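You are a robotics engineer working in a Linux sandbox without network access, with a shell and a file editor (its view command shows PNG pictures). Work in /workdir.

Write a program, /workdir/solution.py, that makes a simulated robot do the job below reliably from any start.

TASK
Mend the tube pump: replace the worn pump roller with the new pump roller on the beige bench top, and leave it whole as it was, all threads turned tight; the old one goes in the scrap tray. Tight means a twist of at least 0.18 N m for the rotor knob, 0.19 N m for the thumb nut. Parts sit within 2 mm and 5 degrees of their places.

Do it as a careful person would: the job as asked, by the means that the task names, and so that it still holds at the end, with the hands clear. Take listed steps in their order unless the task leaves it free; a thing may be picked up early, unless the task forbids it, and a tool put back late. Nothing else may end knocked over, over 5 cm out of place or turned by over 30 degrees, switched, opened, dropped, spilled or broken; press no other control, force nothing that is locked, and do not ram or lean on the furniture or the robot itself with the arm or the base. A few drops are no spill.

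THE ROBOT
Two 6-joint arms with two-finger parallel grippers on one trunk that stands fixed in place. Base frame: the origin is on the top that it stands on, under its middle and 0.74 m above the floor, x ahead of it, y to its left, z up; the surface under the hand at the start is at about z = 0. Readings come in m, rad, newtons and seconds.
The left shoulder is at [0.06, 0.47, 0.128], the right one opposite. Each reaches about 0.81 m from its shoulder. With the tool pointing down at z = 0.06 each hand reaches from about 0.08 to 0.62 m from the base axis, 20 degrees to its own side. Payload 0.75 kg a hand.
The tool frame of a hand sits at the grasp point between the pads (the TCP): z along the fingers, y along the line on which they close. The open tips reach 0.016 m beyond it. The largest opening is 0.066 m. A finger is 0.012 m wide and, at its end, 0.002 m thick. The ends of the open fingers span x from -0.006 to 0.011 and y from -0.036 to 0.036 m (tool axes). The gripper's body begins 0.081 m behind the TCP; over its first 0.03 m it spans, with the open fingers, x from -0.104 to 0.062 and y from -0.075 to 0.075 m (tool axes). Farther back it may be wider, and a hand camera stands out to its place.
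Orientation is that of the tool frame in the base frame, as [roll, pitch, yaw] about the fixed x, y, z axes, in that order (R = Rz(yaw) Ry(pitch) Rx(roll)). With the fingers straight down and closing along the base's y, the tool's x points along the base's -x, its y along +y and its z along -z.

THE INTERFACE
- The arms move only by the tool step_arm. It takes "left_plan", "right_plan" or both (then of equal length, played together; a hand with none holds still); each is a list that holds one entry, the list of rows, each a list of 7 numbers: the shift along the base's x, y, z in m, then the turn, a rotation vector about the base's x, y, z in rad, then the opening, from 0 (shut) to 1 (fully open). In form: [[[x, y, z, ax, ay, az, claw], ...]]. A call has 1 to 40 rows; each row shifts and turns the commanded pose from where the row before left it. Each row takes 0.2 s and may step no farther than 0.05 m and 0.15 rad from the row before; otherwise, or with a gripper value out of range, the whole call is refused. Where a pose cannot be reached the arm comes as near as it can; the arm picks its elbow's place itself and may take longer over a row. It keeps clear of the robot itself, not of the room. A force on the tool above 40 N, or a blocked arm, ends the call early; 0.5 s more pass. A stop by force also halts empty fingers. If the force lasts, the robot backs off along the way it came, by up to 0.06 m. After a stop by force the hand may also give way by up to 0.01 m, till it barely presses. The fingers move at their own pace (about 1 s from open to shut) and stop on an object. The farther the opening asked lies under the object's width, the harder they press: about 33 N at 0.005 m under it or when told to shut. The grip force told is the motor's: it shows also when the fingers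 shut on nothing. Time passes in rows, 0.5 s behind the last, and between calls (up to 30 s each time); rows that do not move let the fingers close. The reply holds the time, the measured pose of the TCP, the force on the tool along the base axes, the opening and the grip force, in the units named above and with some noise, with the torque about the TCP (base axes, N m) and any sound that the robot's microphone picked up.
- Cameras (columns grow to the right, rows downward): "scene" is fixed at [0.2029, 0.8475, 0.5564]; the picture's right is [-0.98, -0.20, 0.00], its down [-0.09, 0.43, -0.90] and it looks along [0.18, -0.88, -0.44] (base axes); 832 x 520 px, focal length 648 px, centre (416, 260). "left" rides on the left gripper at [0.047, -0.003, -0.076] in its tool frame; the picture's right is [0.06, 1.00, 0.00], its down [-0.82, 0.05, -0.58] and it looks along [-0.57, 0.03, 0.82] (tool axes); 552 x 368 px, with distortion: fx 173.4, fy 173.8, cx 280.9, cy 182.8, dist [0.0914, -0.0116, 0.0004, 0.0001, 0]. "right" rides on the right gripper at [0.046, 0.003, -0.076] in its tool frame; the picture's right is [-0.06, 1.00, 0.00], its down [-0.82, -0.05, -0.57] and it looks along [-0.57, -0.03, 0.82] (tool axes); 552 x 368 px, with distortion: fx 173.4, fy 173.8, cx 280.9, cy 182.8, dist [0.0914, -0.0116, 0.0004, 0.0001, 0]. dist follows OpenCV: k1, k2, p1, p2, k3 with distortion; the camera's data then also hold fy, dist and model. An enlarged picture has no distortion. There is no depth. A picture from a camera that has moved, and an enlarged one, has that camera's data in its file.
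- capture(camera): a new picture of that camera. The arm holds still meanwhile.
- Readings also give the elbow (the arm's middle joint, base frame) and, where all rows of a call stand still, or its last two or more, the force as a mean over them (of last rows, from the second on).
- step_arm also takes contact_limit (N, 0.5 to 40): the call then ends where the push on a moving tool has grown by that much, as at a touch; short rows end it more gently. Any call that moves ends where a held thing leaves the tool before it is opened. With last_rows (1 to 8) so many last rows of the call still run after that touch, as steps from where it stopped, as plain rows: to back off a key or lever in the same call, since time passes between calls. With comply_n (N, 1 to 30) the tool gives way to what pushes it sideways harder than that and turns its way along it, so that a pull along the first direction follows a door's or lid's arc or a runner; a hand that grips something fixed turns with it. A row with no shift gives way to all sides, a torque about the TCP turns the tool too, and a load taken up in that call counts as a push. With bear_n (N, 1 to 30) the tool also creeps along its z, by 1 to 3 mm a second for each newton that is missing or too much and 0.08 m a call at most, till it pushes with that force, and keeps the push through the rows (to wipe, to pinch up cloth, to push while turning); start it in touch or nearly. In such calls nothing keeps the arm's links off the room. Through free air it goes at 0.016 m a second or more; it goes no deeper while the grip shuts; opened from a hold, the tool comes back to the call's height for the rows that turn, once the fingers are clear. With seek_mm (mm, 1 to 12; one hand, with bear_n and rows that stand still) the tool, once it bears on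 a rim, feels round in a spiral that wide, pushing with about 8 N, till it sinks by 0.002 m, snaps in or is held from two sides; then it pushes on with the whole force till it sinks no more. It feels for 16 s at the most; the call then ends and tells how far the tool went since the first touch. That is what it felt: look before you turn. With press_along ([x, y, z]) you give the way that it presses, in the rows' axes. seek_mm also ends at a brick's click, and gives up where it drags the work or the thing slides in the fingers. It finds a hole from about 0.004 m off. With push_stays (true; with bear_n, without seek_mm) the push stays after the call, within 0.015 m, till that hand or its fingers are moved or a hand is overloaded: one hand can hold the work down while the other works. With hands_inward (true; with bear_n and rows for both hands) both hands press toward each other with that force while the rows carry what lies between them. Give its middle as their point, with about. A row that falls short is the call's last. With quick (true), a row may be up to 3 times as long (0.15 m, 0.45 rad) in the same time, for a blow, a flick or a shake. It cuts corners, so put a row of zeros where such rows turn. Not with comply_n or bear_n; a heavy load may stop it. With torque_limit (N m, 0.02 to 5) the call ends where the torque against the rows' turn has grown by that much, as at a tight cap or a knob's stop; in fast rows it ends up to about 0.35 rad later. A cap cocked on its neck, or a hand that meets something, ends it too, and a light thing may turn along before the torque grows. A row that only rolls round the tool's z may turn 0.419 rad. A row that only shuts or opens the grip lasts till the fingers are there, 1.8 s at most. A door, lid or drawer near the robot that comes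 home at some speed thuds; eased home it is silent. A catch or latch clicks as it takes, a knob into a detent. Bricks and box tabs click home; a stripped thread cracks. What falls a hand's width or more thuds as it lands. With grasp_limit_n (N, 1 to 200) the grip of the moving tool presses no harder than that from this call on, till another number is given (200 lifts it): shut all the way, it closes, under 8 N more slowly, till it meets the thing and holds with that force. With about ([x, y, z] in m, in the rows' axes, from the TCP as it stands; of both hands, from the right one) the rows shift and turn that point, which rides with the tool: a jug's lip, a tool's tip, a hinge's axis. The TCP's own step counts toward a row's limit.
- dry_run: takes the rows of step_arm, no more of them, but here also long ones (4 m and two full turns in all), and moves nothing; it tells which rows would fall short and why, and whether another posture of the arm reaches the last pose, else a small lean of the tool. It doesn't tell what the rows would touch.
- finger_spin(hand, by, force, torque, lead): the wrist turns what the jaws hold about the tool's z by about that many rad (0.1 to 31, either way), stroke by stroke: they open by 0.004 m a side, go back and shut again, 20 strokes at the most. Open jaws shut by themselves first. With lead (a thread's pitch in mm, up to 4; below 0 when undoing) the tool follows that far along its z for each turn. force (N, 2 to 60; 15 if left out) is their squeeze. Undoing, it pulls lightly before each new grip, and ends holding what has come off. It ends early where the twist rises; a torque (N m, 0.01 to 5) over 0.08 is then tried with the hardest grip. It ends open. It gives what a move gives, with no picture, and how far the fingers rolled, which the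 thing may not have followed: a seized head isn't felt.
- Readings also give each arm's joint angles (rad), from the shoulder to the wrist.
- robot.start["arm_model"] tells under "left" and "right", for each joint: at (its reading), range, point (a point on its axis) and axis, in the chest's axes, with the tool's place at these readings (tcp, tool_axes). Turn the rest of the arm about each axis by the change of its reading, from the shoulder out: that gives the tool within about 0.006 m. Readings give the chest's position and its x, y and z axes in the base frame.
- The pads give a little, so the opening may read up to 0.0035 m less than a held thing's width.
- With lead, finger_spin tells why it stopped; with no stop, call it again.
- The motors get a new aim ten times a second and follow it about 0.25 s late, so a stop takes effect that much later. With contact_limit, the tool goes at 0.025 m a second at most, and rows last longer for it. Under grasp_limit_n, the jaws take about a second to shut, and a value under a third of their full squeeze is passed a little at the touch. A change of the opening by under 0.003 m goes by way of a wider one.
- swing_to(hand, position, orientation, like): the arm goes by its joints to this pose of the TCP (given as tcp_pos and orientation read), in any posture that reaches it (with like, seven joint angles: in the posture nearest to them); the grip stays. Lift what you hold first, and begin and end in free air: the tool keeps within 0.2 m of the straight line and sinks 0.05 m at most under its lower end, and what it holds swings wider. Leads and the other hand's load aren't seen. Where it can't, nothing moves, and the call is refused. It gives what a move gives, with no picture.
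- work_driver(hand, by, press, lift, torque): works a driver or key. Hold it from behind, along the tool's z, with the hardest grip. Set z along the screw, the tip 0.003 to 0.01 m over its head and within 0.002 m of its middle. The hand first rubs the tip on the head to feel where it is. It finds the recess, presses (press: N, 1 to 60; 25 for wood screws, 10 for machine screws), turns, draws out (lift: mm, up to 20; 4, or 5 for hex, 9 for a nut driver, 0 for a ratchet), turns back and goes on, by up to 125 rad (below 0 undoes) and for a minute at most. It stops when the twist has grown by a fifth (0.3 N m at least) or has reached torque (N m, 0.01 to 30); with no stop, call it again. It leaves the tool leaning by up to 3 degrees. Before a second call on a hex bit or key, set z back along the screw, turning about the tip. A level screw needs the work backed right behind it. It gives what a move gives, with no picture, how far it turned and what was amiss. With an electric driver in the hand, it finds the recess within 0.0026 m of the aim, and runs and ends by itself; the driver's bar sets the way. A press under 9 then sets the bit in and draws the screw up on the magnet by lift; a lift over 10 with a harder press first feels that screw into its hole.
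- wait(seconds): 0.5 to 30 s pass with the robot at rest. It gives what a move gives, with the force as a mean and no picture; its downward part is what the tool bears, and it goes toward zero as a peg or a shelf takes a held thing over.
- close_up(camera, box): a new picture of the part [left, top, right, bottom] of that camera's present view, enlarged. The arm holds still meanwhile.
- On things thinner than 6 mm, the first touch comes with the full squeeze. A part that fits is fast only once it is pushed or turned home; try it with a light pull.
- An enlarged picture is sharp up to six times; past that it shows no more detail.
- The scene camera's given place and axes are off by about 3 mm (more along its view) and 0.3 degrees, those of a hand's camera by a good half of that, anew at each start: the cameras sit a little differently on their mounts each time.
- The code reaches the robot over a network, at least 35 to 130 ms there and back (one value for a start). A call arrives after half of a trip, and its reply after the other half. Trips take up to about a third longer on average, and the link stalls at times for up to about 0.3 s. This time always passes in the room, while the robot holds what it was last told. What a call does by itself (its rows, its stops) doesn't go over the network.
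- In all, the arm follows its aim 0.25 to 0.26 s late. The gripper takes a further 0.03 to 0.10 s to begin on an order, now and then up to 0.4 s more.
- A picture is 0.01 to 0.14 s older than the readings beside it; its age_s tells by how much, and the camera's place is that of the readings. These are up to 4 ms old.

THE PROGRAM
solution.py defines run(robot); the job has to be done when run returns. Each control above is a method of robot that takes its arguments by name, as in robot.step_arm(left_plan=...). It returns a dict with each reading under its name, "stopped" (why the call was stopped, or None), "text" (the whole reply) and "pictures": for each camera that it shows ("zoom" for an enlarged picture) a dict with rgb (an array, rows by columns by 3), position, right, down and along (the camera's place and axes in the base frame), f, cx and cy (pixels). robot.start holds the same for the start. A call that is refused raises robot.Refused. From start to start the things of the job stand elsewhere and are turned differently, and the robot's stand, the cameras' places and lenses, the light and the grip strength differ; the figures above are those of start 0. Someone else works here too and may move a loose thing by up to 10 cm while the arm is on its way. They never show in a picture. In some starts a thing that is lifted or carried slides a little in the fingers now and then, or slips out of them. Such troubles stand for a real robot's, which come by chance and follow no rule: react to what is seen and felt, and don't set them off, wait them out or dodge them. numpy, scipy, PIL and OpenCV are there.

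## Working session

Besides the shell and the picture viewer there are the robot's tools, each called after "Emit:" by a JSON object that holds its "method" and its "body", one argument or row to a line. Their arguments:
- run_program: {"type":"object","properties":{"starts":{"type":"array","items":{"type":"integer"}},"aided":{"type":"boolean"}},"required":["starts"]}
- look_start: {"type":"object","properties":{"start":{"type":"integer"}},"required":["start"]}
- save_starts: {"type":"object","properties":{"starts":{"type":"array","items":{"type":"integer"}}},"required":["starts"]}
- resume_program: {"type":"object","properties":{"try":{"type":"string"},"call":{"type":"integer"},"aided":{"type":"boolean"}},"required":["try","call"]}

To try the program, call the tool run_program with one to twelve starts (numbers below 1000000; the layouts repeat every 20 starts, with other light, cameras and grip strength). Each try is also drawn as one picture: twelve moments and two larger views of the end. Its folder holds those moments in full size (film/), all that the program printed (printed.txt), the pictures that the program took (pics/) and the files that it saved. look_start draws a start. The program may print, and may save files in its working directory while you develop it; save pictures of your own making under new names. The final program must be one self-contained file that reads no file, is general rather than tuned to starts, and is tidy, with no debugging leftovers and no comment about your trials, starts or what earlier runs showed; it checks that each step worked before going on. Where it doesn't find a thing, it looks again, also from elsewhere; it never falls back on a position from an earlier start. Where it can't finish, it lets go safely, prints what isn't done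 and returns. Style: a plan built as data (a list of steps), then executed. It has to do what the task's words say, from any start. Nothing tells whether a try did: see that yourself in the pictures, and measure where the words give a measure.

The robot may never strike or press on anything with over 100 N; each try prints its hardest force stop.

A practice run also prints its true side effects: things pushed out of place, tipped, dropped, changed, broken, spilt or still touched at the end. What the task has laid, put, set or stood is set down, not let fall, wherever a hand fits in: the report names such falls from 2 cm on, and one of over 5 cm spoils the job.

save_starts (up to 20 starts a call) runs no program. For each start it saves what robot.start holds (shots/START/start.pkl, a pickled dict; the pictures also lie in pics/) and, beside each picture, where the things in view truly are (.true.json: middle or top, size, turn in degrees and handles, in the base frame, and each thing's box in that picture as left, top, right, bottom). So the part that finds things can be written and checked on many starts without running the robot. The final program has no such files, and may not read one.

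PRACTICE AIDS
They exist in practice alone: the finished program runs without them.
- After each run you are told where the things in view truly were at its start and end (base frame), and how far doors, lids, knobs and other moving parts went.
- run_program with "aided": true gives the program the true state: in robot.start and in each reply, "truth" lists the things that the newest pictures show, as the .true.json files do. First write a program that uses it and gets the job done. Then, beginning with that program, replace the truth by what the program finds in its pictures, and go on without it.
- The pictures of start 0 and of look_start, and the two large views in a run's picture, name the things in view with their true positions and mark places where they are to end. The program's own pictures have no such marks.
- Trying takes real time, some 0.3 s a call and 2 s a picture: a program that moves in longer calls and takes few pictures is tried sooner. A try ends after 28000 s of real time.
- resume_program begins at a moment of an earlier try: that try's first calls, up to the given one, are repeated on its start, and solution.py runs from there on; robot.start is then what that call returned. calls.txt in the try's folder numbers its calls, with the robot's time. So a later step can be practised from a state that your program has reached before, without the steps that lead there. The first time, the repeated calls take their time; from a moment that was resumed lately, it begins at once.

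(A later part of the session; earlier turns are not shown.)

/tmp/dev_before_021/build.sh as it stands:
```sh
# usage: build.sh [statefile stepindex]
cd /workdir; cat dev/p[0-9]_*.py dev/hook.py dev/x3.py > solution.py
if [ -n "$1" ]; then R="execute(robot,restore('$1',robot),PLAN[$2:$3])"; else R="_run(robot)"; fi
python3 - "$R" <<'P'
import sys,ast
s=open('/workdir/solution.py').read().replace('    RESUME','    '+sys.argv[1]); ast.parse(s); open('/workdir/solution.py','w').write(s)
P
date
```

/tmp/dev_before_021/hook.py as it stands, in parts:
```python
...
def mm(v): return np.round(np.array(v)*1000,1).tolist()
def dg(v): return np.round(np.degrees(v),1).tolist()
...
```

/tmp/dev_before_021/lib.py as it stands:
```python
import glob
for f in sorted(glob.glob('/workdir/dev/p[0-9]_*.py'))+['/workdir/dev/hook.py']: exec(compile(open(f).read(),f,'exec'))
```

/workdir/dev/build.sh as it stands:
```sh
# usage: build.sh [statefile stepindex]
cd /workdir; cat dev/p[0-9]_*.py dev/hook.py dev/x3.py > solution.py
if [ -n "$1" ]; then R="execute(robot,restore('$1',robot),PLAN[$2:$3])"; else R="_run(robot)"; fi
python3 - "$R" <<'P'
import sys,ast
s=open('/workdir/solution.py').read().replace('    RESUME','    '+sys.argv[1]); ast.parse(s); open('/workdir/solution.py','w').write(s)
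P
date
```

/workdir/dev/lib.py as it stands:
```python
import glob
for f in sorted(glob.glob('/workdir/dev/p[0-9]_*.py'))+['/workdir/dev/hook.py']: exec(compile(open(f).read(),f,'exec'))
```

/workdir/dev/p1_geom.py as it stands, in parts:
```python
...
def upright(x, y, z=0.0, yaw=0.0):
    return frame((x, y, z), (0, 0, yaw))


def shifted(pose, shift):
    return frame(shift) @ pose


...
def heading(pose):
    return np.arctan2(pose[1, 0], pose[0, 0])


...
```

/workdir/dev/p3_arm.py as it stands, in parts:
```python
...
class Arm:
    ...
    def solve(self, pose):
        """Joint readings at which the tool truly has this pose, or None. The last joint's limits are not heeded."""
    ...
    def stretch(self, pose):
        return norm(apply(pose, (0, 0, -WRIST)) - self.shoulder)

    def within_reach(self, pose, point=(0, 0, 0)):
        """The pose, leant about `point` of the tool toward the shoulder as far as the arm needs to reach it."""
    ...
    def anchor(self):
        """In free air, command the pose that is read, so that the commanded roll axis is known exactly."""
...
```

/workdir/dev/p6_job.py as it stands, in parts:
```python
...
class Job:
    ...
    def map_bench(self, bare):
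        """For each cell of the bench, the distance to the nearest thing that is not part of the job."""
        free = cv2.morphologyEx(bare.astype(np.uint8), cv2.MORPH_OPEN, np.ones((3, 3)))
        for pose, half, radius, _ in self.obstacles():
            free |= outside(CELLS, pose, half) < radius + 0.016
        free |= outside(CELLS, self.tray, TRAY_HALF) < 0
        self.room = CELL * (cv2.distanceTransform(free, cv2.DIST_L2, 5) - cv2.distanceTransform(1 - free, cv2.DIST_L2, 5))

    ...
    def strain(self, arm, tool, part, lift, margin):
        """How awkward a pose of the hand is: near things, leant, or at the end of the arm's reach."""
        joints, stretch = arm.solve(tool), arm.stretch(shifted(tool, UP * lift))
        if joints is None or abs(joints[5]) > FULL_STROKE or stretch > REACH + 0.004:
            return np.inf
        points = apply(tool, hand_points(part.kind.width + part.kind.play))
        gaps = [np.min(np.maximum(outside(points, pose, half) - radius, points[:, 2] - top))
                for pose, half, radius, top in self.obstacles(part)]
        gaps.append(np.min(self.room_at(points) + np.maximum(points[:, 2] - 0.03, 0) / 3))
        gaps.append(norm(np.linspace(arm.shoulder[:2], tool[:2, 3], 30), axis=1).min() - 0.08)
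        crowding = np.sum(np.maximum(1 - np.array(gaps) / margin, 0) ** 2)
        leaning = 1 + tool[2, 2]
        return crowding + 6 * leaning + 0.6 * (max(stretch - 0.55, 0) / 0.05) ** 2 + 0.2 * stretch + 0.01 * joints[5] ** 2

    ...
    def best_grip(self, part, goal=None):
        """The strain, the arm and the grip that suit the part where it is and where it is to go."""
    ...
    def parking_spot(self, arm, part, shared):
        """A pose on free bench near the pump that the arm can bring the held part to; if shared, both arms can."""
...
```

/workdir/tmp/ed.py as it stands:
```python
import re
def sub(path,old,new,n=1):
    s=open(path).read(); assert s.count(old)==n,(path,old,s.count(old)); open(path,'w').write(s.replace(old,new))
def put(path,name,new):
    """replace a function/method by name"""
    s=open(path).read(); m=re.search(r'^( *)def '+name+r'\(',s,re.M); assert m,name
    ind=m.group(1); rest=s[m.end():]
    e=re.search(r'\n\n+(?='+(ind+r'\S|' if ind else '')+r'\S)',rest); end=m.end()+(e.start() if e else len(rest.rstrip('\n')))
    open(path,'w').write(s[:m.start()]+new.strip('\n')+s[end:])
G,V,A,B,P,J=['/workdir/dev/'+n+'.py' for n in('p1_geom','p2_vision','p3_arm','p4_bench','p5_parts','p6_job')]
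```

```bash
cd /workdir; python3 - <<'E'
exec(open('/workdir/tmp/ed.py').read())
sub(J,"""        joints, stretch = arm.solve(tool), arm.stretch(shifted(tool, UP * lift))
        if joints is None or abs(joints[5]) > FULL_STROKE or stretch > REACH + 0.004:
            return np.inf
""","""        stretch = arm.stretch(shifted(tool, UP * lift))
        if stretch > REACH + (0.02 if part.kind.threaded and tool[2, 3] > 0.1 else 0.002):
            return np.inf
        joints = arm.solve(arm.within_reach(tool) if stretch > REACH else tool)
        if joints is None or abs(joints[5]) > FULL_STROKE:
            return np.inf
""")
E
cat > tmp/c7.py <<'E'
exec(open('/workdir/dev/lib.py').read())
import glob,json
class Rb:
    start=None;Refused=None;n=0
for s in range(20):
    rb=Rb(); rb.start=pickle.load(open(f'shots/{s}/start.pkl','rb')); job=Job(rb); T=[]
    for f in glob.glob(f'shots/{s}/pics/*.true.json'):
        t=json.load(open(f)); T+=t if isinstance(t,list) else t.get('things',t)
    g=lambda n,c=lambda t:True:[upright(*t['centre'][:2],0,np.radians(t['yaw'])) for t in T if t['name']==n and c(t)]
    job.pump=g('pump drive')[0]; job.tray=(g('scrap tray') or [upright(.25,-.2)])[0]; r=g('pump roller',lambda t:t['centre'][2]<.03)
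    p=job.parts['new roller']; p.place='bench'; p.pose=r[0] if r else upright(.2,.2); job.map_bench((CELLS[...,0]<job.pump[0,3]+.13)&(abs(CELLS[...,1])<.4))
    o=[]
    for n in('left nut','right nut','guard','knob','disc','worn roller'):
        p=job.parts[n]; st,a,gr=job.best_grip(p,shifted(job.tray,UP*.004) if 'worn' in n else None); p.place='hand'; p.pose=inv(gr); spot=job.parking_spot(a,p,False) if 'worn' not in n else job.tray; p.place='bench' if 'worn' not in n else 'tray'; p.pose=spot
        o.append(f'{a.side[0]}{st:.1f}')
    for n in('new roller','disc','knob','guard','left nut','right nut'):
        p=job.parts[n]; st,a,gr=job.best_grip(p,job.pump@p.seat); p.place='seat'; o.append(f'{a.side[0]}{st:.1f}')
    print(s,mm(job.pump[:2,3]),dg(heading(job.pump)),bool(r),*o)
E
time python3 tmp/c7.py
```

```text
0 [320.0, 50.0] -90.0 True l0.1 r0.4 l0.1 l0.1 l0.1 r1.5 r1.8 l0.2 l0.2 l0.2 l0.2 r0.5
1 [370.0, 0.0] -90.0 True l0.3 r0.3 l0.4 l0.8 l0.4 r1.0 l1.0 l0.6 l0.9 l0.6 l0.3 r0.3
2 [270.0, 0.0] -90.0 True l0.1 r0.1 r0.2 r0.1 r0.2 r0.8 l0.5 r0.2 r0.2 r0.2 l0.2 r0.2
3 [320.0, 50.0] -90.0 True l0.1 r0.5 l0.1 l0.1 l0.1 r1.7 l0.6 l0.2 l0.2 l0.2 l0.2 r0.5
4 [320.0, 0.0] -90.0 True l0.1 r0.1 r0.3 r0.3 r0.3 r0.6 l0.7 r0.5 r0.4 r0.4 l0.2 r0.2
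5 [191.0, 92.0] -135.0 True l0.1 l0.1 l0.1 l0.1 l0.1 r1.8 l3.9 l0.1 l0.2 l0.2 l0.2 l0.2
6 [370.0, 0.0] -90.0 True l0.3 r0.3 r0.4 r0.8 r0.4 r1.0 l1.0 r0.6 r0.9 r0.6 l0.3 r0.3
7 [320.0, 50.0] -90.0 True l0.1 r0.4 l0.1 l0.1 l0.1 r1.5 r1.5 l0.2 l0.2 l0.2 l0.2 r0.5
8 [270.0, 0.0] -90.0 True l0.1 r0.1 r0.2 r0.1 r0.2 r0.7 l0.6 r0.2 r0.2 r0.2 l0.2 r0.2
9 [320.0, 50.0] -90.0 True l0.1 r0.4 l0.1 l0.1 l0.1 r1.7 l0.5 l0.2 l0.2 l0.2 l0.2 r0.5
10 [370.0, 0.0] -90.0 True l0.3 r0.3 l0.4 l0.8 l0.4 r1.0 l1.0 l0.6 l0.9 l0.6 l0.3 r0.3
11 [270.0, 50.0] -90.0 True l0.1 r0.2 l0.1 l0.1 l0.1 r1.0 l0.6 l0.2 l0.2 l0.2 l0.2 r0.3
12 [270.0, 50.0] -90.0 True l0.1 r0.2 l0.1 l0.1 l0.1 r1.0 l0.5 l0.2 l0.2 l0.2 l0.2 r0.3
13 [320.0, 50.0] -90.0 True l0.1 r0.4 l0.1 l0.1 l0.1 r1.5 l0.5 l0.2 l0.2 l0.2 l0.2 r0.5
14 [320.0, 50.0] -90.0 True l0.1 r0.4 l0.1 l0.1 l0.1 r1.5 l1.2 l0.2 l0.2 l0.2 l0.2 r0.5
15 [320.0, 50.0] -90.0 True l0.1 r0.4 l0.1 l0.1 l0.1 r1.5 l0.9 l0.2 l0.2 l0.2 l0.2 r0.5
16 [370.0, 0.0] -90.0 True l0.3 r0.3 l0.4 l0.8 l0.4 r1.0 l1.1 l0.6 l0.9 l0.6 l0.3 r0.3
17 [320.0, 50.0] -90.0 True l0.1 r0.5 l0.1 l0.1 l0.1 r1.5 l0.6 l0.2 l0.2 l0.2 l0.2 r0.5
18 [370.0, 50.0] -90.0 True l0.1 r1.0 l0.2 l0.2 l0.2 r1.8 l0.6 l0.3 l0.3 l0.3 l0.2 r1.1
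19 [270.0, 0.0] -90.0 True l0.1 r0.1 r0.2 r0.1 r0.2 r0.6 l0.6 r0.2 r0.2 r0.2 l0.2 r0.2
real	4m18.891s
user	4m18.374s
sys	0m0.214s
```

```bash
cd /workdir; sed -i 's/^CAP=.*/CAP=[1500,8000]/' dev/hook.py
sh dev/build.sh
```

```text
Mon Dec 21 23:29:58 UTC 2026
```

Emit:
{"method": "run_program", "body": {
  "starts": [0,18,13,2,4,6,7,8,9,10,12,14],
  "aided": true
}}

```text
start 0: the program ran to its end; ended at 1256 s after 914 calls; force stops 0; side effects: none; picture: runs/021_start0/film.png
truly, at the start (base frame, m): pump roller middle [0.416, -0.091, 0.011], turned 25.0 degrees; pump roller middle [0.329, 0.034, 0.087], turned -90.0 degrees; pump roller middle [0.329, 0.066, 0.087], turned -90.0 degrees; rotor disc middle [0.32, 0.05, 0.105], turned -90.0 degrees; pump guard middle [0.32, 0.05, 0.124], turned -90.0 degrees; rotor knob middle [0.32, 0.05, 0.122], turned -90.0 degrees; thumb nut middle [0.32, 0.1, 0.134], turned -90.0 degrees; thumb nut middle [0.32, 0.0, 0.134], turned -90.0 degrees; worn pump roller middle [0.302, 0.05, 0.087], turned -90.0 degrees; pump scrap top [0.279, -0.145, 0.004], turned -84.0 degrees; pump drive middle [0.32, 0.05, 0.06], turned -90.0 degrees; scrap tray middle [0.279, -0.145, 0.014], turned -84.0 degrees; leaflet middle [0.529, 0.193, 0.133], turned -99.0 degrees; pinion middle [0.28, -0.41, 0.011], turned -88.0 degrees
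truly, at the end (base frame, m): pump roller middle [0.301, 0.049, 0.087], turned -4.0 degrees; pump roller middle [0.329, 0.033, 0.087], turned -89.0 degrees; pump roller middle [0.329, 0.065, 0.087], turned -89.0 degrees; rotor disc middle [0.32, 0.049, 0.105], turned -89.0 degrees; pump guard middle [0.319, 0.05, 0.124], turned -89.0 degrees; rotor knob middle [0.319, 0.049, 0.122], turned 41.0 degrees; thumb nut middle [0.319, 0.099, 0.134], turned 4.0 degrees; thumb nut middle [0.32, -0.001, 0.134], turned -3.0 degrees; worn pump roller middle [0.282, -0.146, 0.015], turned -85.0 degrees; pump scrap top [0.279, -0.145, 0.004], turned -84.0 degrees; pinion middle [0.28, -0.41, 0.011], turned -88.0 degrees; scrap tray middle [0.279, -0.145, 0.014], turned -84.0 degrees; clamp finger middle [0.4, -0.45, 0.018], turned -96.0 degrees; pump drive middle [0.319, 0.049, 0.06], turned -89.0 degrees
calls | 914 | t | 1256 | Trouble: the left arm stopped: stopped in row 1 (left hand): the held thing left the tool; the commanded pose  | Trouble: the left arm stopped: stopped in row 11 (left hand): the held thing left the tool; the commanded pose | The pump is mended.

start 18: the program ran to its end; ended at 1299 s after 929 calls; force stops 0; side effects: none; picture: runs/021_start18/film.png
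truly, at the start (base frame, m): pump roller middle [0.272, 0.177, 0.011], turned 57.0 degrees; pump roller middle [0.379, 0.034, 0.087], turned -90.0 degrees; rotor disc middle [0.37, 0.05, 0.105], turned -90.0 degrees; pump guard middle [0.37, 0.05, 0.124], turned -90.0 degrees; rotor knob middle [0.37, 0.05, 0.122], turned -90.0 degrees; thumb nut middle [0.37, 0.1, 0.134], turned -90.0 degrees; thumb nut middle [0.37, 0.0, 0.134], turned -90.0 degrees; worn pump roller middle [0.352, 0.05, 0.087], turned -90.0 degrees; pump scrap top [0.404, -0.157, 0.004], turned -109.0 degrees; pump drive middle [0.37, 0.05, 0.06], turned -90.0 degrees; scrap tray middle [0.404, -0.157, 0.014], turned -109.0 degrees; leaflet middle [0.586, 0.063, 0.133], turned -93.0 degrees
truly, at the end (base frame, m): pump roller middle [0.351, 0.049, 0.087], turned 131.0 degrees; pump roller middle [0.379, 0.033, 0.087], turned -92.0 degrees; rotor disc middle [0.37, 0.049, 0.105], turned -92.0 degrees; pump guard middle [0.37, 0.048, 0.124], turned -92.0 degrees; rotor knob middle [0.37, 0.049, 0.122], turned 2.0 degrees; thumb nut middle [0.371, 0.099, 0.134], turned -12.0 degrees; thumb nut middle [0.369, -0.001, 0.134], turned 6.0 degrees; worn pump roller middle [0.404, -0.156, 0.015], turned -110.0 degrees; pump scrap top [0.404, -0.157, 0.004], turned -109.0 degrees; pinion middle [0.33, -0.41, 0.011], turned -88.0 degrees
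calls | 929 | t | 1299 | Trouble: the hand has strayed from the right nut | Trouble: the hand has strayed from the right nut | Trouble: the hand has strayed from the right nut | The pump is mended.

start 13: the program ran to its end; ended at 1073 s after 826 calls; force stops 0; side effects: none; picture: runs/021_start13/film.png
truly, at the start (base frame, m): pump roller middle [0.282, 0.227, 0.011], turned 60.0 degrees; pump roller middle [0.329, 0.066, 0.087], turned -90.0 degrees; rotor disc middle [0.32, 0.05, 0.105], turned -90.0 degrees; pump guard middle [0.32, 0.05, 0.124], turned -90.0 degrees; rotor knob middle [0.32, 0.05, 0.122], turned -90.0 degrees; thumb nut middle [0.32, 0.1, 0.134], turned -90.0 degrees; thumb nut middle [0.32, 0.0, 0.134], turned -90.0 degrees; worn pump roller middle [0.302, 0.05, 0.087], turned -90.0 degrees; pump scrap top [0.25, -0.159, 0.004], turned -90.0 degrees; pump drive middle [0.32, 0.05, 0.06], turned -90.0 degrees; scrap tray middle [0.25, -0.159, 0.014], turned -90.0 degrees; leaflet middle [0.551, 0.106, 0.133], turned -88.0 degrees
truly, at the end (base frame, m): pump roller middle [0.301, 0.05, 0.087], turned 105.0 degrees; pump roller middle [0.329, 0.034, 0.087], turned -90.0 degrees; pump roller middle [0.329, 0.066, 0.087], turned -90.0 degrees; rotor disc middle [0.319, 0.05, 0.105], turned -91.0 degrees; pump guard middle [0.319, 0.051, 0.124], turned -90.0 degrees; rotor knob middle [0.32, 0.05, 0.122], turned 18.0 degrees; thumb nut middle [0.32, 0.1, 0.134], turned -12.0 degrees; thumb nut middle [0.32, 0.0, 0.134], turned -26.0 degrees; worn pump roller middle [0.249, -0.161, 0.015], turned -91.0 degrees; pump scrap top [0.25, -0.159, 0.004], turned -90.0 degrees; pinion middle [0.28, -0.41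, 0.011], turned -88.0 degrees; scrap tray middle [0.25, -0.159, 0.014], turned -90.0 degrees; clamp finger middle [0.4, -0.45, 0.018], turned -96.0 degrees; pump drive middle [0.32, 0.05, 0.06], turned -90.0 degrees
calls | 826 | t | 1073 | The pump is mended.

start 2: the program ran to its end; ended at 1058 s after 774 calls; force stops 0; side effects: none; picture: runs/021_start2/film.png
truly, at the start (base frame, m): pump roller middle [0.235, 0.22, 0.011], turned 25.0 degrees; pump roller middle [0.279, -0.016, 0.087], turned -90.0 degrees; rotor disc middle [0.27, 0.0, 0.105], turned -90.0 degrees; pump guard middle [0.27, 0.0, 0.124], turned -90.0 degrees; rotor knob middle [0.27, 0.0, 0.122], turned -90.0 degrees; thumb nut middle [0.27, 0.05, 0.134], turned -90.0 degrees; thumb nut middle [0.27, -0.05, 0.134], turned -90.0 degrees; worn pump roller middle [0.251, 0.0, 0.087], turned -90.0 degrees; pump scrap top [0.383, -0.194, 0.004], turned -59.0 degrees; pump drive middle [0.27, 0.0, 0.06], turned -90.0 degrees; leaflet middle [0.492, 0.118, 0.133], turned -86.0 degrees; scrap tray middle [0.383, -0.194, 0.014], turned -59.0 degrees
truly, at the end (base frame, m): pump roller middle [0.252, 0.0, 0.087], turned 87.0 degrees; pump roller middle [0.279, -0.016, 0.087], turned -89.0 degrees; rotor disc middle [0.27, 0.0, 0.105], turned -89.0 degrees; pump guard middle [0.27, 0.001, 0.124], turned -89.0 degrees; rotor knob middle [0.27, 0.0, 0.122], turned 12.0 degrees; thumb nut middle [0.27, 0.05, 0.134], turned -7.0 degrees; thumb nut middle [0.271, -0.05, 0.134], turned -49.0 degrees; worn pump roller middle [0.386, -0.196, 0.015], turned -56.0 degrees; pump scrap top [0.383, -0.194, 0.004], turned -59.0 degrees; pinion middle [0.23, -0.46, 0.011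], turned -88.0 degrees; scrap tray middle [0.383, -0.194, 0.014], turned -59.0 degrees
calls | 774 | t | 1058 | The pump is mended.

start 4: the program ran to its end; ended at 1307 s after 816 calls; force stops 0; side effects: none; picture: runs/021_start4/film.png
truly, at the start (base frame, m): pump roller middle [0.123, 0.098, 0.011], turned 138.0 degrees; pump roller middle [0.329, 0.016, 0.087], turned -90.0 degrees; rotor disc middle [0.32, 0.0, 0.105], turned -90.0 degrees; pump guard middle [0.32, 0.0, 0.124], turned -90.0 degrees; rotor knob middle [0.32, 0.0, 0.122], turned -90.0 degrees; thumb nut middle [0.32, 0.05, 0.134], turned -90.0 degrees; thumb nut middle [0.32, -0.05, 0.134], turned -90.0 degrees; worn pump roller middle [0.301, 0.0, 0.087], turned -90.0 degrees; pump scrap top [0.243, -0.187, 0.004], turned -71.0 degrees; pump drive middle [0.32, 0.0, 0.06], turned -90.0 degrees; scrap tray middle [0.243, -0.187, 0.014], turned -71.0 degrees; leaflet middle [0.517, 0.004, 0.133], turned -90.0 degrees
truly, at the end (base frame, m): pump roller middle [0.302, 0.0, 0.087], turned -145.0 degrees; pump roller middle [0.329, 0.016, 0.087], turned -90.0 degrees; rotor disc middle [0.32, 0.0, 0.105], turned 30.0 degrees; pump guard middle [0.4, -0.337, 0.017], turned -90.0 degrees; rotor knob middle [0.32, 0.0, 0.122], turned 7.0 degrees; thumb nut middle [0.323, 0.158, 0.022], turned -120.0 degrees; thumb nut middle [0.164, -0.055, 0.022], turned -124.0 degrees; worn pump roller middle [0.246, -0.185, 0.015], turned -34.0 degrees; pump scrap top [0.243, -0.187, 0.004], turned -71.0 degrees; pinion middle [0.28, -0.46, 0.011], turned -88.0 degrees; scrap tray middle [0.243, -0.187, 0.014], turned -71.0 degrees; clamp finger middle [0.4, -0.5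, 0.018], turned -96.0 degrees
calls | 816 | t | 1307 | Trouble: the hand has strayed from the knob | Trouble: the right arm stopped: stopped in row 6 (right hand): the held thing left the tool; the commanded pos | Trouble: the guard is not where it was | Trouble: the guard is not where it was | Trouble: the guard is not where it was | Trouble: the guard was not found within reach | Trouble: the guard is not where it was | Trouble: the guard was not found within reach

start 6: the program ran to its end; ended at 1193 s after 783 calls; force stops 0; side effects: none; picture: runs/021_start6/film.png
truly, at the start (base frame, m): pump roller middle [0.336, 0.129, 0.011], turned -48.0 degrees; pump roller middle [0.379, -0.016, 0.087], turned -90.0 degrees; pump roller middle [0.379, 0.016, 0.087], turned -90.0 degrees; rotor disc middle [0.37, 0.0, 0.105], turned -90.0 degrees; pump guard middle [0.37, 0.0, 0.124], turned -90.0 degrees; rotor knob middle [0.37, 0.0, 0.122], turned -90.0 degrees; thumb nut middle [0.37, 0.05, 0.134], turned -90.0 degrees; thumb nut middle [0.37, -0.05, 0.134], turned -90.0 degrees; worn pump roller middle [0.351, 0.0, 0.087], turned -90.0 degrees; pump scrap top [0.328, -0.194, 0.004], turned -95.0 degrees; pump drive middle [0.37, 0.0, 0.06], turned -90.0 degrees; scrap tray middle [0.328, -0.194, 0.014], turned -95.0 degrees; leaflet middle [0.6, 0.02, 0.133], turned -85.0 degrees
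truly, at the end (base frame, m): pump roller middle [0.353, 0.0, 0.087], turned 56.0 degrees; pump roller middle [0.38, 0.016, 0.087], turned -89.0 degrees; rotor disc middle [0.371, 0.0, 0.105], turned -89.0 degrees; pump guard middle [0.243, 0.247, 0.017], turned -105.0 degrees; rotor knob middle [0.371, 0.0, 0.127], turned 117.0 degrees; thumb nut middle [0.218, 0.081, 0.022], turned -152.0 degrees; thumb nut middle [0.219, -0.081, 0.022], turned 28.0 degrees; worn pump roller middle [0.332, -0.193, 0.015], turned -78.0 degrees; pump scrap top [0.328, -0.194, 0.004], turned -95.0 degrees; pinion middle [0.33, -0.46, 0.011], turned -88.0 degrees; scrap tray middle [0.328, -0.194, 0.014], turned -95.0 degrees; clamp finger middle [0.45, -0.5, 0.018], turned -96.0 degrees
calls | 783 | t | 1193 | Trouble: the hand has strayed from the knob | Trouble: the left arm stopped: stopped in row 13 (left hand): the held thing left the tool; the commanded pose | Trouble: the right arm stopped: stopped in row 9 (right hand): the held thing left the tool; the commanded pos | Trouble: the knob was not found within reach | Trouble: the knob was not found within reach | Trouble: the knob was not found within reach | Trouble: the knob was not found within reach | Trouble: the knob was not found within reach

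start 7: the program ran to its end; ended at 1271 s after 864 calls; force stops 0; side effects: none; picture: runs/021_start7/film.png
truly, at the start (base frame, m): pump roller middle [0.328, -0.094, 0.011], turned 26.0 degrees; pump roller middle [0.329, 0.034, 0.087], turned -90.0 degrees; pump roller middle [0.329, 0.066, 0.087], turned -90.0 degrees; rotor disc middle [0.32, 0.05, 0.105], turned -90.0 degrees; pump guard middle [0.32, 0.05, 0.124], turned -90.0 degrees; rotor knob middle [0.32, 0.05, 0.122], turned -90.0 degrees; thumb nut middle [0.32, 0.1, 0.134], turned -90.0 degrees; thumb nut middle [0.32, 0.0, 0.134], turned -90.0 degrees; worn pump roller middle [0.301, 0.05, 0.087], turned -90.0 degrees; pump scrap top [0.364, -0.204, 0.004], turned -108.0 degrees; pump drive middle [0.32, 0.05, 0.06], turned -90.0 degrees; scrap tray middle [0.364, -0.204, 0.014], turned -108.0 degrees; leaflet middle [0.552, 0.183, 0.133], turned -86.0 degrees; pinion middle [0.28, -0.41, 0.011], turned -88.0 degrees
truly, at the end (base frame, m): pump roller middle [0.303, 0.05, 0.087], turned -7.0 degrees; pump roller middle [0.33, 0.034, 0.087], turned -90.0 degrees; pump roller middle [0.33, 0.065, 0.087], turned -90.0 degrees; rotor disc middle [0.321, 0.049, 0.105], turned -90.0 degrees; pump guard middle [0.322, 0.05, 0.124], turned -90.0 degrees; rotor knob middle [0.321, 0.05, 0.122], turned -7.0 degrees; thumb nut middle [0.321, 0.1, 0.134], turned 0.0 degrees; thumb nut middle [0.321, 0.0, 0.134], turned -5.0 degrees; worn pump roller middle [0.368, -0.204, 0.015], turned -107.0 degrees; pump scrap top [0.364, -0.204, 0.004], turned -108.0 degrees; pinion middle [0.28, -0.41, 0.011], turned -88.0 degrees; clamp finger middle [0.4, -0.45, 0.018], turned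 -96.0 degrees; scrap tray middle [0.364, -0.204, 0.014], turned -108.0 degrees; pump drive middle [0.321, 0.05, 0.06], turned -90.0 degrees
calls | 864 | t | 1270 | Trouble: the new roller is not where it was | Trouble: the hand has strayed from the right nut | The pump is mended.

start 8: the program ran to its end; ended at 1045 s after 755 calls; force stops 0; side effects: none; picture: runs/021_start8/film.png
truly, at the start (base frame, m): pump roller middle [0.279, 0.242, 0.011], turned 77.0 degrees; rotor disc middle [0.27, 0.0, 0.105], turned -90.0 degrees; pump guard middle [0.27, 0.0, 0.124], turned -90.0 degrees; rotor knob middle [0.27, 0.0, 0.122], turned -90.0 degrees; thumb nut middle [0.27, 0.05, 0.134], turned -90.0 degrees; thumb nut middle [0.27, -0.05, 0.134], turned -90.0 degrees; worn pump roller middle [0.251, 0.0, 0.087], turned -90.0 degrees; pump scrap top [0.355, -0.248, 0.004], turned -87.0 degrees; pump drive middle [0.27, 0.0, 0.06], turned -90.0 degrees; leaflet middle [0.477, 0.07, 0.133], turned -93.0 degrees; scrap tray middle [0.355, -0.248, 0.014], turned -87.0 degrees
truly, at the end (base frame, m): pump roller middle [0.252, 0.0, 0.087], turned 121.0 degrees; pump roller middle [0.28, -0.016, 0.087], turned -90.0 degrees; rotor disc middle [0.27, 0.0, 0.105], turned -90.0 degrees; pump guard middle [0.271, 0.0, 0.124], turned -90.0 degrees; rotor knob middle [0.27, 0.0, 0.122], turned -57.0 degrees; thumb nut middle [0.27, 0.05, 0.134], turned -9.0 degrees; thumb nut middle [0.27, -0.05, 0.134], turned -45.0 degrees; worn pump roller middle [0.352, -0.246, 0.015], turned -74.0 degrees; pump scrap top [0.355, -0.248, 0.004], turned -87.0 degrees; pinion middle [0.23, -0.46, 0.011], turned -88.0 degrees; scrap tray middle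 [0.355, -0.248, 0.014], turned -87.0 degrees; clamp finger middle [0.35, -0.5, 0.018], turned -96.0 degrees
calls | 755 | t | 1045 | The pump is mended.

start 9: the program ran to its end; ended at 1135 s after 817 calls; force stops 0; side effects: none; picture: runs/021_start9/film.png
truly, at the start (base frame, m): pump roller middle [0.213, 0.203, 0.011], turned -107.0 degrees; pump roller middle [0.329, 0.034, 0.087], turned -90.0 degrees; rotor disc middle [0.32, 0.05, 0.105], turned -90.0 degrees; pump guard middle [0.32, 0.05, 0.124], turned -90.0 degrees; rotor knob middle [0.32, 0.05, 0.122], turned -90.0 degrees; thumb nut middle [0.32, 0.1, 0.134], turned -90.0 degrees; thumb nut middle [0.32, 0.0, 0.134], turned -90.0 degrees; worn pump roller middle [0.302, 0.05, 0.087], turned -90.0 degrees; pump scrap top [0.462, -0.148, 0.004], turned -100.0 degrees; pump drive middle [0.32, 0.05, 0.06], turned -90.0 degrees; scrap tray middle [0.462, -0.148, 0.014], turned -100.0 degrees; leaflet middle [0.549, 0.153, 0.133], turned -93.0 degrees; pinion middle [0.28, -0.41, 0.011], turned -88.0 degrees
truly, at the end (base frame, m): pump roller middle [0.318, 0.052, 0.087], turned -37.0 degrees; pump roller middle [0.348, 0.041, 0.087], turned -79.0 degrees; pump roller middle [0.342, 0.073, 0.087], turned -81.0 degrees; rotor disc middle [0.337, 0.055, 0.105], turned -79.0 degrees; pump guard middle [0.336, 0.055, 0.124], turned -79.0 degrees; rotor knob middle [0.336, 0.055, 0.122], turned 14.0 degrees; thumb nut middle [0.327, 0.104, 0.134], turned -26.0 degrees; thumb nut middle [0.346, 0.006, 0.134], turned 66.0 degrees; worn pump roller middle [0.461, -0.149, 0.015], turned -98.0 degrees; pump scrap top [0.462, -0.148, 0.004], turned -100.0 degrees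; pinion middle [0.28, -0.41, 0.011], turned -88.0 degrees; clamp finger middle [0.4, -0.45, 0.018], turned -96.0 degrees
calls | 817 | t | 1135 | Trouble: the right arm stopped: stopped in row 9 (right hand): the held thing left the tool; the commanded pos | The pump is mended.

start 10: the program ran to its end; ended at 1756 s after 1230 calls; force stops 0; side effects: none; picture: runs/021_start10/film.png
truly, at the start (base frame, m): pump roller middle [0.23, 0.203, 0.011], turned -136.0 degrees; pump roller middle [0.379, 0.016, 0.087], turned -90.0 degrees; rotor disc middle [0.37, 0.0, 0.105], turned -90.0 degrees; pump guard middle [0.37, 0.0, 0.124], turned -90.0 degrees; rotor knob middle [0.37, 0.0, 0.122], turned -90.0 degrees; thumb nut middle [0.37, 0.05, 0.134], turned -90.0 degrees; thumb nut middle [0.37, -0.05, 0.134], turned -90.0 degrees; worn pump roller middle [0.351, 0.0, 0.087], turned -90.0 degrees; pump scrap top [0.336, -0.172, 0.004], turned -53.0 degrees; pump drive middle [0.37, 0.0, 0.06], turned -90.0 degrees; scrap tray middle [0.336, -0.172, 0.014], turned -53.0 degrees; leaflet middle [0.556, 0.106, 0.133], turned -91.0 degrees
truly, at the end (base frame, m): pump roller middle [0.354, 0.002, 0.087], turned -76.0 degrees; pump roller middle [0.381, -0.014, 0.087], turned -91.0 degrees; pump roller middle [0.382, 0.018, 0.087], turned -91.0 degrees; rotor disc middle [0.373, 0.002, 0.105], turned -91.0 degrees; pump guard middle [0.372, 0.002, 0.124], turned -91.0 degrees; rotor knob middle [0.373, 0.002, 0.122], turned 12.0 degrees; thumb nut middle [0.373, 0.052, 0.134], turned 1.0 degrees; thumb nut middle [0.372, -0.048, 0.134], turned -23.0 degrees; worn pump roller middle [0.337, -0.176, 0.015], turned -25.0 degrees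; pump scrap top [0.336, -0.172, 0.004], turned -53.0 degrees; pinion middle [0.33, -0.46, 0.011], turned -88.0 degrees; scrap tray middle [0.336, -0.172, 0.014], turned -53.0 degrees
calls | 1230 | t | 1756 | Trouble: the hand has strayed from the knob | Trouble: the hand has strayed from the knob | Trouble: the hand has strayed from the knob | Trouble: the fingers missed the disc | Trouble: the hand has strayed from the knob | Trouble: the hand has strayed from the knob | Trouble: the hand has strayed from the knob | Trouble: the hand has strayed from the knob

start 12: the program ran to its end; ended at 1082 s after 751 calls; force stops 0; side effects: none; picture: runs/021_start12/film.png
truly, at the start (base frame, m): pump roller middle [0.156, 0.159, 0.011], turned -167.0 degrees; pump roller middle [0.279, 0.066, 0.087], turned -90.0 degrees; rotor disc middle [0.27, 0.05, 0.105], turned -90.0 degrees; pump guard middle [0.27, 0.05, 0.124], turned -90.0 degrees; rotor knob middle [0.27, 0.05, 0.122], turned -90.0 degrees; thumb nut middle [0.27, 0.1, 0.134], turned -90.0 degrees; thumb nut middle [0.27, 0.0, 0.134], turned -90.0 degrees; worn pump roller middle [0.252, 0.05, 0.087], turned -90.0 degrees; pump scrap top [0.19, -0.139, 0.004], turned -53.0 degrees; leaflet middle [0.495, 0.19, 0.133], turned -85.0 degrees; pump drive middle [0.27, 0.05, 0.06], turned -90.0 degrees; scrap tray middle [0.19, -0.139, 0.014], turned -53.0 degrees
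truly, at the end (base frame, m): pump roller middle [0.252, 0.05, 0.087], turned -141.0 degrees; pump roller middle [0.279, 0.034, 0.087], turned -90.0 degrees; pump roller middle [0.279, 0.066, 0.087], turned -90.0 degrees; rotor disc middle [0.27, 0.05, 0.105], turned -90.0 degrees; pump guard middle [0.32, 0.502, 0.017], turned -73.0 degrees; rotor knob middle [0.27, 0.05, 0.122], turned -2.0 degrees; thumb nut middle [0.308, 0.201, 0.022], turned -139.0 degrees; thumb nut middle [0.339, -0.152, 0.022], turned -154.0 degrees; worn pump roller middle [0.189, -0.142, 0.015], turned -22.0 degrees; pump scrap top [0.19, -0.139, 0.004], turned -53.0 degrees; pinion middle [0.23, -0.41, 0.011], turned -88.0 degrees; clamp finger middle [0.35, -0.45, 0.018], turned -96.0 degrees; scrap tray middle [0.19, -0.139, 0.014], turned -53.0 degrees; pump drive middle [0.27, 0.05, 0.06], turned -90.0 degrees; leaflet middle [0.495, 0.19, 0.133], turned -85.0 degrees
calls | 751 | t | 1082 | Trouble: the new roller is not where it was | Trouble: the guard was not found within reach | Trouble: the guard was not found within reach | Trouble: the guard was not found within reach | Trouble: the guard was not found within reach | Trouble: the guard was not found within reach | Trouble: the guard was not found within reach | Not done: put on guard; put on left nut; tighten left nut; put on right nut; tighten right nut; stand clear

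start 14: the program ran to its end; ended at 1890 s after 1501 calls; force stops 0; side effects: pump guard is still touched; picture: runs/021_start14/film.png
truly, at the start (base frame, m): pump roller middle [0.317, 0.16, 0.011], turned 169.0 degrees; pump roller middle [0.329, 0.066, 0.087], turned -90.0 degrees; rotor disc middle [0.32, 0.05, 0.105], turned -90.0 degrees; pump guard middle [0.32, 0.05, 0.124], turned -90.0 degrees; rotor knob middle [0.32, 0.05, 0.122], turned -90.0 degrees; thumb nut middle [0.32, 0.1, 0.134], turned -90.0 degrees; thumb nut middle [0.32, 0.0, 0.134], turned -90.0 degrees; worn pump roller middle [0.302, 0.05, 0.087], turned -90.0 degrees; pump scrap top [0.327, -0.215, 0.004], turned -94.0 degrees; pump drive middle [0.32, 0.05, 0.06], turned -90.0 degrees; leaflet middle [0.514, 0.181, 0.133], turned -94.0 degrees; scrap tray middle [0.327, -0.215, 0.014], turned -94.0 degrees; pinion middle [0.28, -0.41, 0.011], turned -88.0 degrees
truly, at the end (base frame, m): pump roller middle [0.302, 0.05, 0.087], turned -102.0 degrees; pump roller middle [0.329, 0.066, 0.087], turned -90.0 degrees; rotor disc middle [0.32, 0.05, 0.105], turned -90.0 degrees; pump guard middle [0.32, 0.049, 0.136], turned -92.0 degrees; rotor knob middle [0.32, 0.05, 0.122], turned 4.0 degrees; thumb nut middle [0.171, 0.07, 0.022], turned -154.0 degrees; thumb nut middle [0.228, 0.198, 0.022], turned -156.0 degrees; worn pump roller middle [0.331, -0.218, 0.015], turned -93.0 degrees; pump scrap top [0.327, -0.215, 0.004], turned -94.0 degrees; pump drive middle [0.32, 0.05, 0.06], turned -90.0 degrees; leaflet middle [0.514, 0.181, 0.133], turned -94.0 degrees; scrap tray middle [0.327, -0.215, 0.014], turned -94.0 degrees; pinion middle [0.28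, -0.41, 0.011], turned -88.0 degrees; clamp finger middle [0.4, -0.45, 0.018], turned -96.0 degrees
  reply = self.call("step_arm", **{f"{self.side}_plan": [rows[first:first + 40]]}, **options)
  File "solution.py", line 449, in call
    reply = getattr(self.robot, control)(**arguments)
  File "solution.py", line 1364, in f
    if s.n>CAP[0] or time.time()-s.t0>CAP[1]: raise RuntimeError('dev cap')
                                              ^^^^^^^^^^^^^^^^^^^^^^^^^^^^^
RuntimeError: dev cap

calls | 1501 | t | 1890 | Trouble: the disc does not go on | Trouble: the disc does not go on | Trouble: the disc does not go on | Trouble: the left arm stopped: stopped in row 1 (left hand): the held thing left the tool; the commanded pose  | Trouble: the disc does not go on
```

```bash
cd /workdir
for s in 0 4 6 9 14; do echo "### $s"; grep -B7 -A3 "^Trouble.*held thing" runs/021_start$s/trace.txt | grep -v "^      v.*fit_pump\|calibrate_mount" | cut -c1-175; done
```

```text
### 0
      v28 refit_held 0.30/50 moved [1.5, -0.7, -0.6] [0.5, -0.4, 11.3]
      v28 refit_held 0.31/50 moved [1.5, -2.2, -0.3] [0.5, 0.8, 11.3]
      v28 refit_held 0.29/48 moved [-17.3, -1.0, -4.5] [0.4, 0.9, 11.2]
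      v28 refit_held 0.31/50 moved [1.3, -4.0, -0.2] [0.3, 1.8, 11.2]
      v28 refit_held 0.30/50 moved [-12.0, 0.3, -11.2] [-7.6, 1.1, 12.0]
   ! 174 stopped in row 1 (left hand): the held thing left the tool; the commanded pose is now the measured one stopped in row 1 (left hand): the held thing left the tool; the
[171-174 t281] set_down(left guard) RAISED Trouble the left arm stopped: stopped in row 1 (left hand): the held thing left the tool; the commanded pose is now the measured one
Trouble: the left arm stopped: stopped in row 1 (left hand): the held thing left the tool; the commanded pose is now the measured one
[174-177 t288] free_hands() 
===== look_round
--
      v86 refit_held 0.60/60 moved [0.7, 0.0, -1.1] [-0.2, -1.1, 0.0]
      v86 refit_held 0.68/67 moved [0.5, 0.0, -0.1] [-0.2, 1.0, -0.0]
      v86 refit_held 0.50/52 moved [1.0, 0.1, -0.8] [-0.5, -0.4, -0.0]
      v86 refit_held 0.57/56 moved [0.7, 0.1, 0.8] [-0.7, 2.7, -0.0]
[463-478 t669] pick(knob) left
   ! 479 stopped in row 11 (left hand): the held thing left the tool; the commanded pose is now the measured one heard: thud | stopped in row 11 (left hand): the held thing le
[478-479 t672] insert(left knob) RAISED Trouble the left arm stopped: stopped in row 11 (left hand): the held thing left the tool; the commanded pose is now the measured one F
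Trouble: the left arm stopped: stopped in row 11 (left hand): the held thing left the tool; the commanded pose is now the measured one
[479-482 t677] free_hands() 
===== look_round
### 4
      v55 refit_held 0.54/89 moved [0.0, -1.8, -5.5] [-4.4, 1.0, 0.0]
      v55 refit_held 0.52/85 moved [-0.1, 1.2, -4.8] [4.7, 0.1, 0.0]
      v55 refit_held 0.52/86 moved [0.0, -3.3, -5.6] [-9.5, 0.8, -0.0]
      v55 refit_held 0.42/68 moved [-0.1, 2.0, -3.1] [7.6, 0.0, 0.1]
[301-311 t514] pick(disc) right
[311-311 t514] parking_spot(right disc) [288.0, -344.0, 0.0] tilt [0.0, 0.0] yaw -60.0 F[-2.0, -5.0, -2.0] gap 21.6
   ! 312 stopped in row 6 (right hand): the held thing left the tool; the commanded pose is now the measured one stopped in row 6 (right hand): the held thing left the tool; t
Trouble: the right arm stopped: stopped in row 6 (right hand): the held thing left the tool; the commanded pose is now the measured one
[312-315 t521] free_hands() 
===== look_round
### 6
      v74 refit_held 0.78/138 moved [-0.2, -0.2, -0.2] [-3.2, 2.0, -2.2]
      v74 refit_held 0.77/136 moved [0.6, 1.3, 0.2] [6.6, -3.2, -2.0]
      v74 refit_held 0.78/137 moved [-0.7, -1.0, -0.3] [-8.1, 4.4, -2.1]
      v74 refit_held 0.76/133 moved [1.0, 2.0, 0.5] [11.6, -5.8, -2.0]
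[443-455 t678] pick(disc) left
   ! 456 stopped in row 13 (left hand): the held thing left the tool; the commanded pose is now the measured one heard: thud | stopped in row 13 (left hand): the held thing le
[455-456 t682] insert(left disc) RAISED Trouble the left arm stopped: stopped in row 13 (left hand): the held thing left the tool; the commanded pose is now the measured one F
Trouble: the left arm stopped: stopped in row 13 (left hand): the held thing left the tool; the commanded pose is now the measured one
[456-459 t688] free_hands() 
===== look_round
--
      v106 refit_held 0.68/69 moved [-0.1, 0.1, 0.2] [0.4, 0.2, 0.0]
      v106 refit_held 0.60/61 moved [-0.2, 0.1, -0.3] [0.4, 0.8, 0.0]
      v106 refit_held 0.68/68 moved [-0.0, 0.0, 1.0] [-1.2, -1.1, -0.0]
      v106 refit_held 0.50/52 moved [-0.3, 0.2, -0.1] [-0.1, 0.6, -0.0]
      v106 refit_held 0.53/52 moved [-0.1, 0.1, 1.8] [-2.6, -2.9, 0.0]
   ! 566 stopped in row 9 (right hand): the held thing left the tool; the commanded pose is now the measured one stopped in row 9 (right hand): the held thing left the tool; t
[561-566 t836] insert(right knob) RAISED Trouble the right arm stopped: stopped in row 9 (right hand): the held thing left the tool; the commanded pose is now the measured one
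Trouble: the right arm stopped: stopped in row 9 (right hand): the held thing left the tool; the commanded pose is now the measured one
[566-569 t841] free_hands() 
===== look_round
### 9
    turn right -5.70 True turns 0.91 twist -0.02 at [0.6, -1.5, 1.3] F[-1.0, -2.0, -6.0] gap 22.8
    turn right -5.70 True turns 1.81 twist -0.05 at [-0.1, -1.1, 3.6] F[-1.0, -1.0, -8.0] gap 24.7
    turn right -5.69 True turns 2.71 twist -0.05 at [5.1, -3.4, 2.1] F[-1.0, -4.0, 3.0] gap 23.4
   ! 131 stopped in row 9 (right hand): the held thing left the tool; the commanded pose is now the measured one stopped in row 9 (right hand): the held thing left the tool; t
[101-131 t214] unscrew(right right nut) RAISED Trouble the right arm stopped: stopped in row 9 (right hand): the held thing left the tool; the commanded pose is now the measur
[94-131 t214] pick(right nut) RAISED Trouble the right arm stopped: stopped in row 9 (right hand): the held thing left the tool; the commanded pose is now the measured one
Trouble: the right arm stopped: stopped in row 9 (right hand): the held thing left the tool; the commanded pose is now the measured one
[131-134 t218] free_hands() 
===== look_round
### 14
      v172 refit_held 0.67/132 moved [-1.1, -1.6, -18.7] [-4.1, 2.1, 3.5]
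      v172 refit_held 0.65/126 moved [1.5, 2.7, -17.8] [3.4, -3.5, 3.2]
      v172 refit_held 0.65/128 moved [-2.4, -3.9, -18.7] [-8.2, 4.6, 3.8]
      v172 refit_held 0.53/101 moved [2.6, 4.5, -16.4] [6.9, -5.1, 2.5]
[985-995 t1295] pick(disc) left
   ! 996 stopped in row 1 (left hand): the held thing left the tool; the commanded pose is now the measured one stopped in row 1 (left hand): the held thing left the tool; the
[995-996 t1297] insert(left disc) RAISED Trouble the left arm stopped: stopped in row 1 (left hand): the held thing left the tool; the commanded pose is now the measured one F
Trouble: the left arm stopped: stopped in row 1 (left hand): the held thing left the tool; the commanded pose is now the measured one
[996-999 t1304] free_hands() 
===== look_round
```

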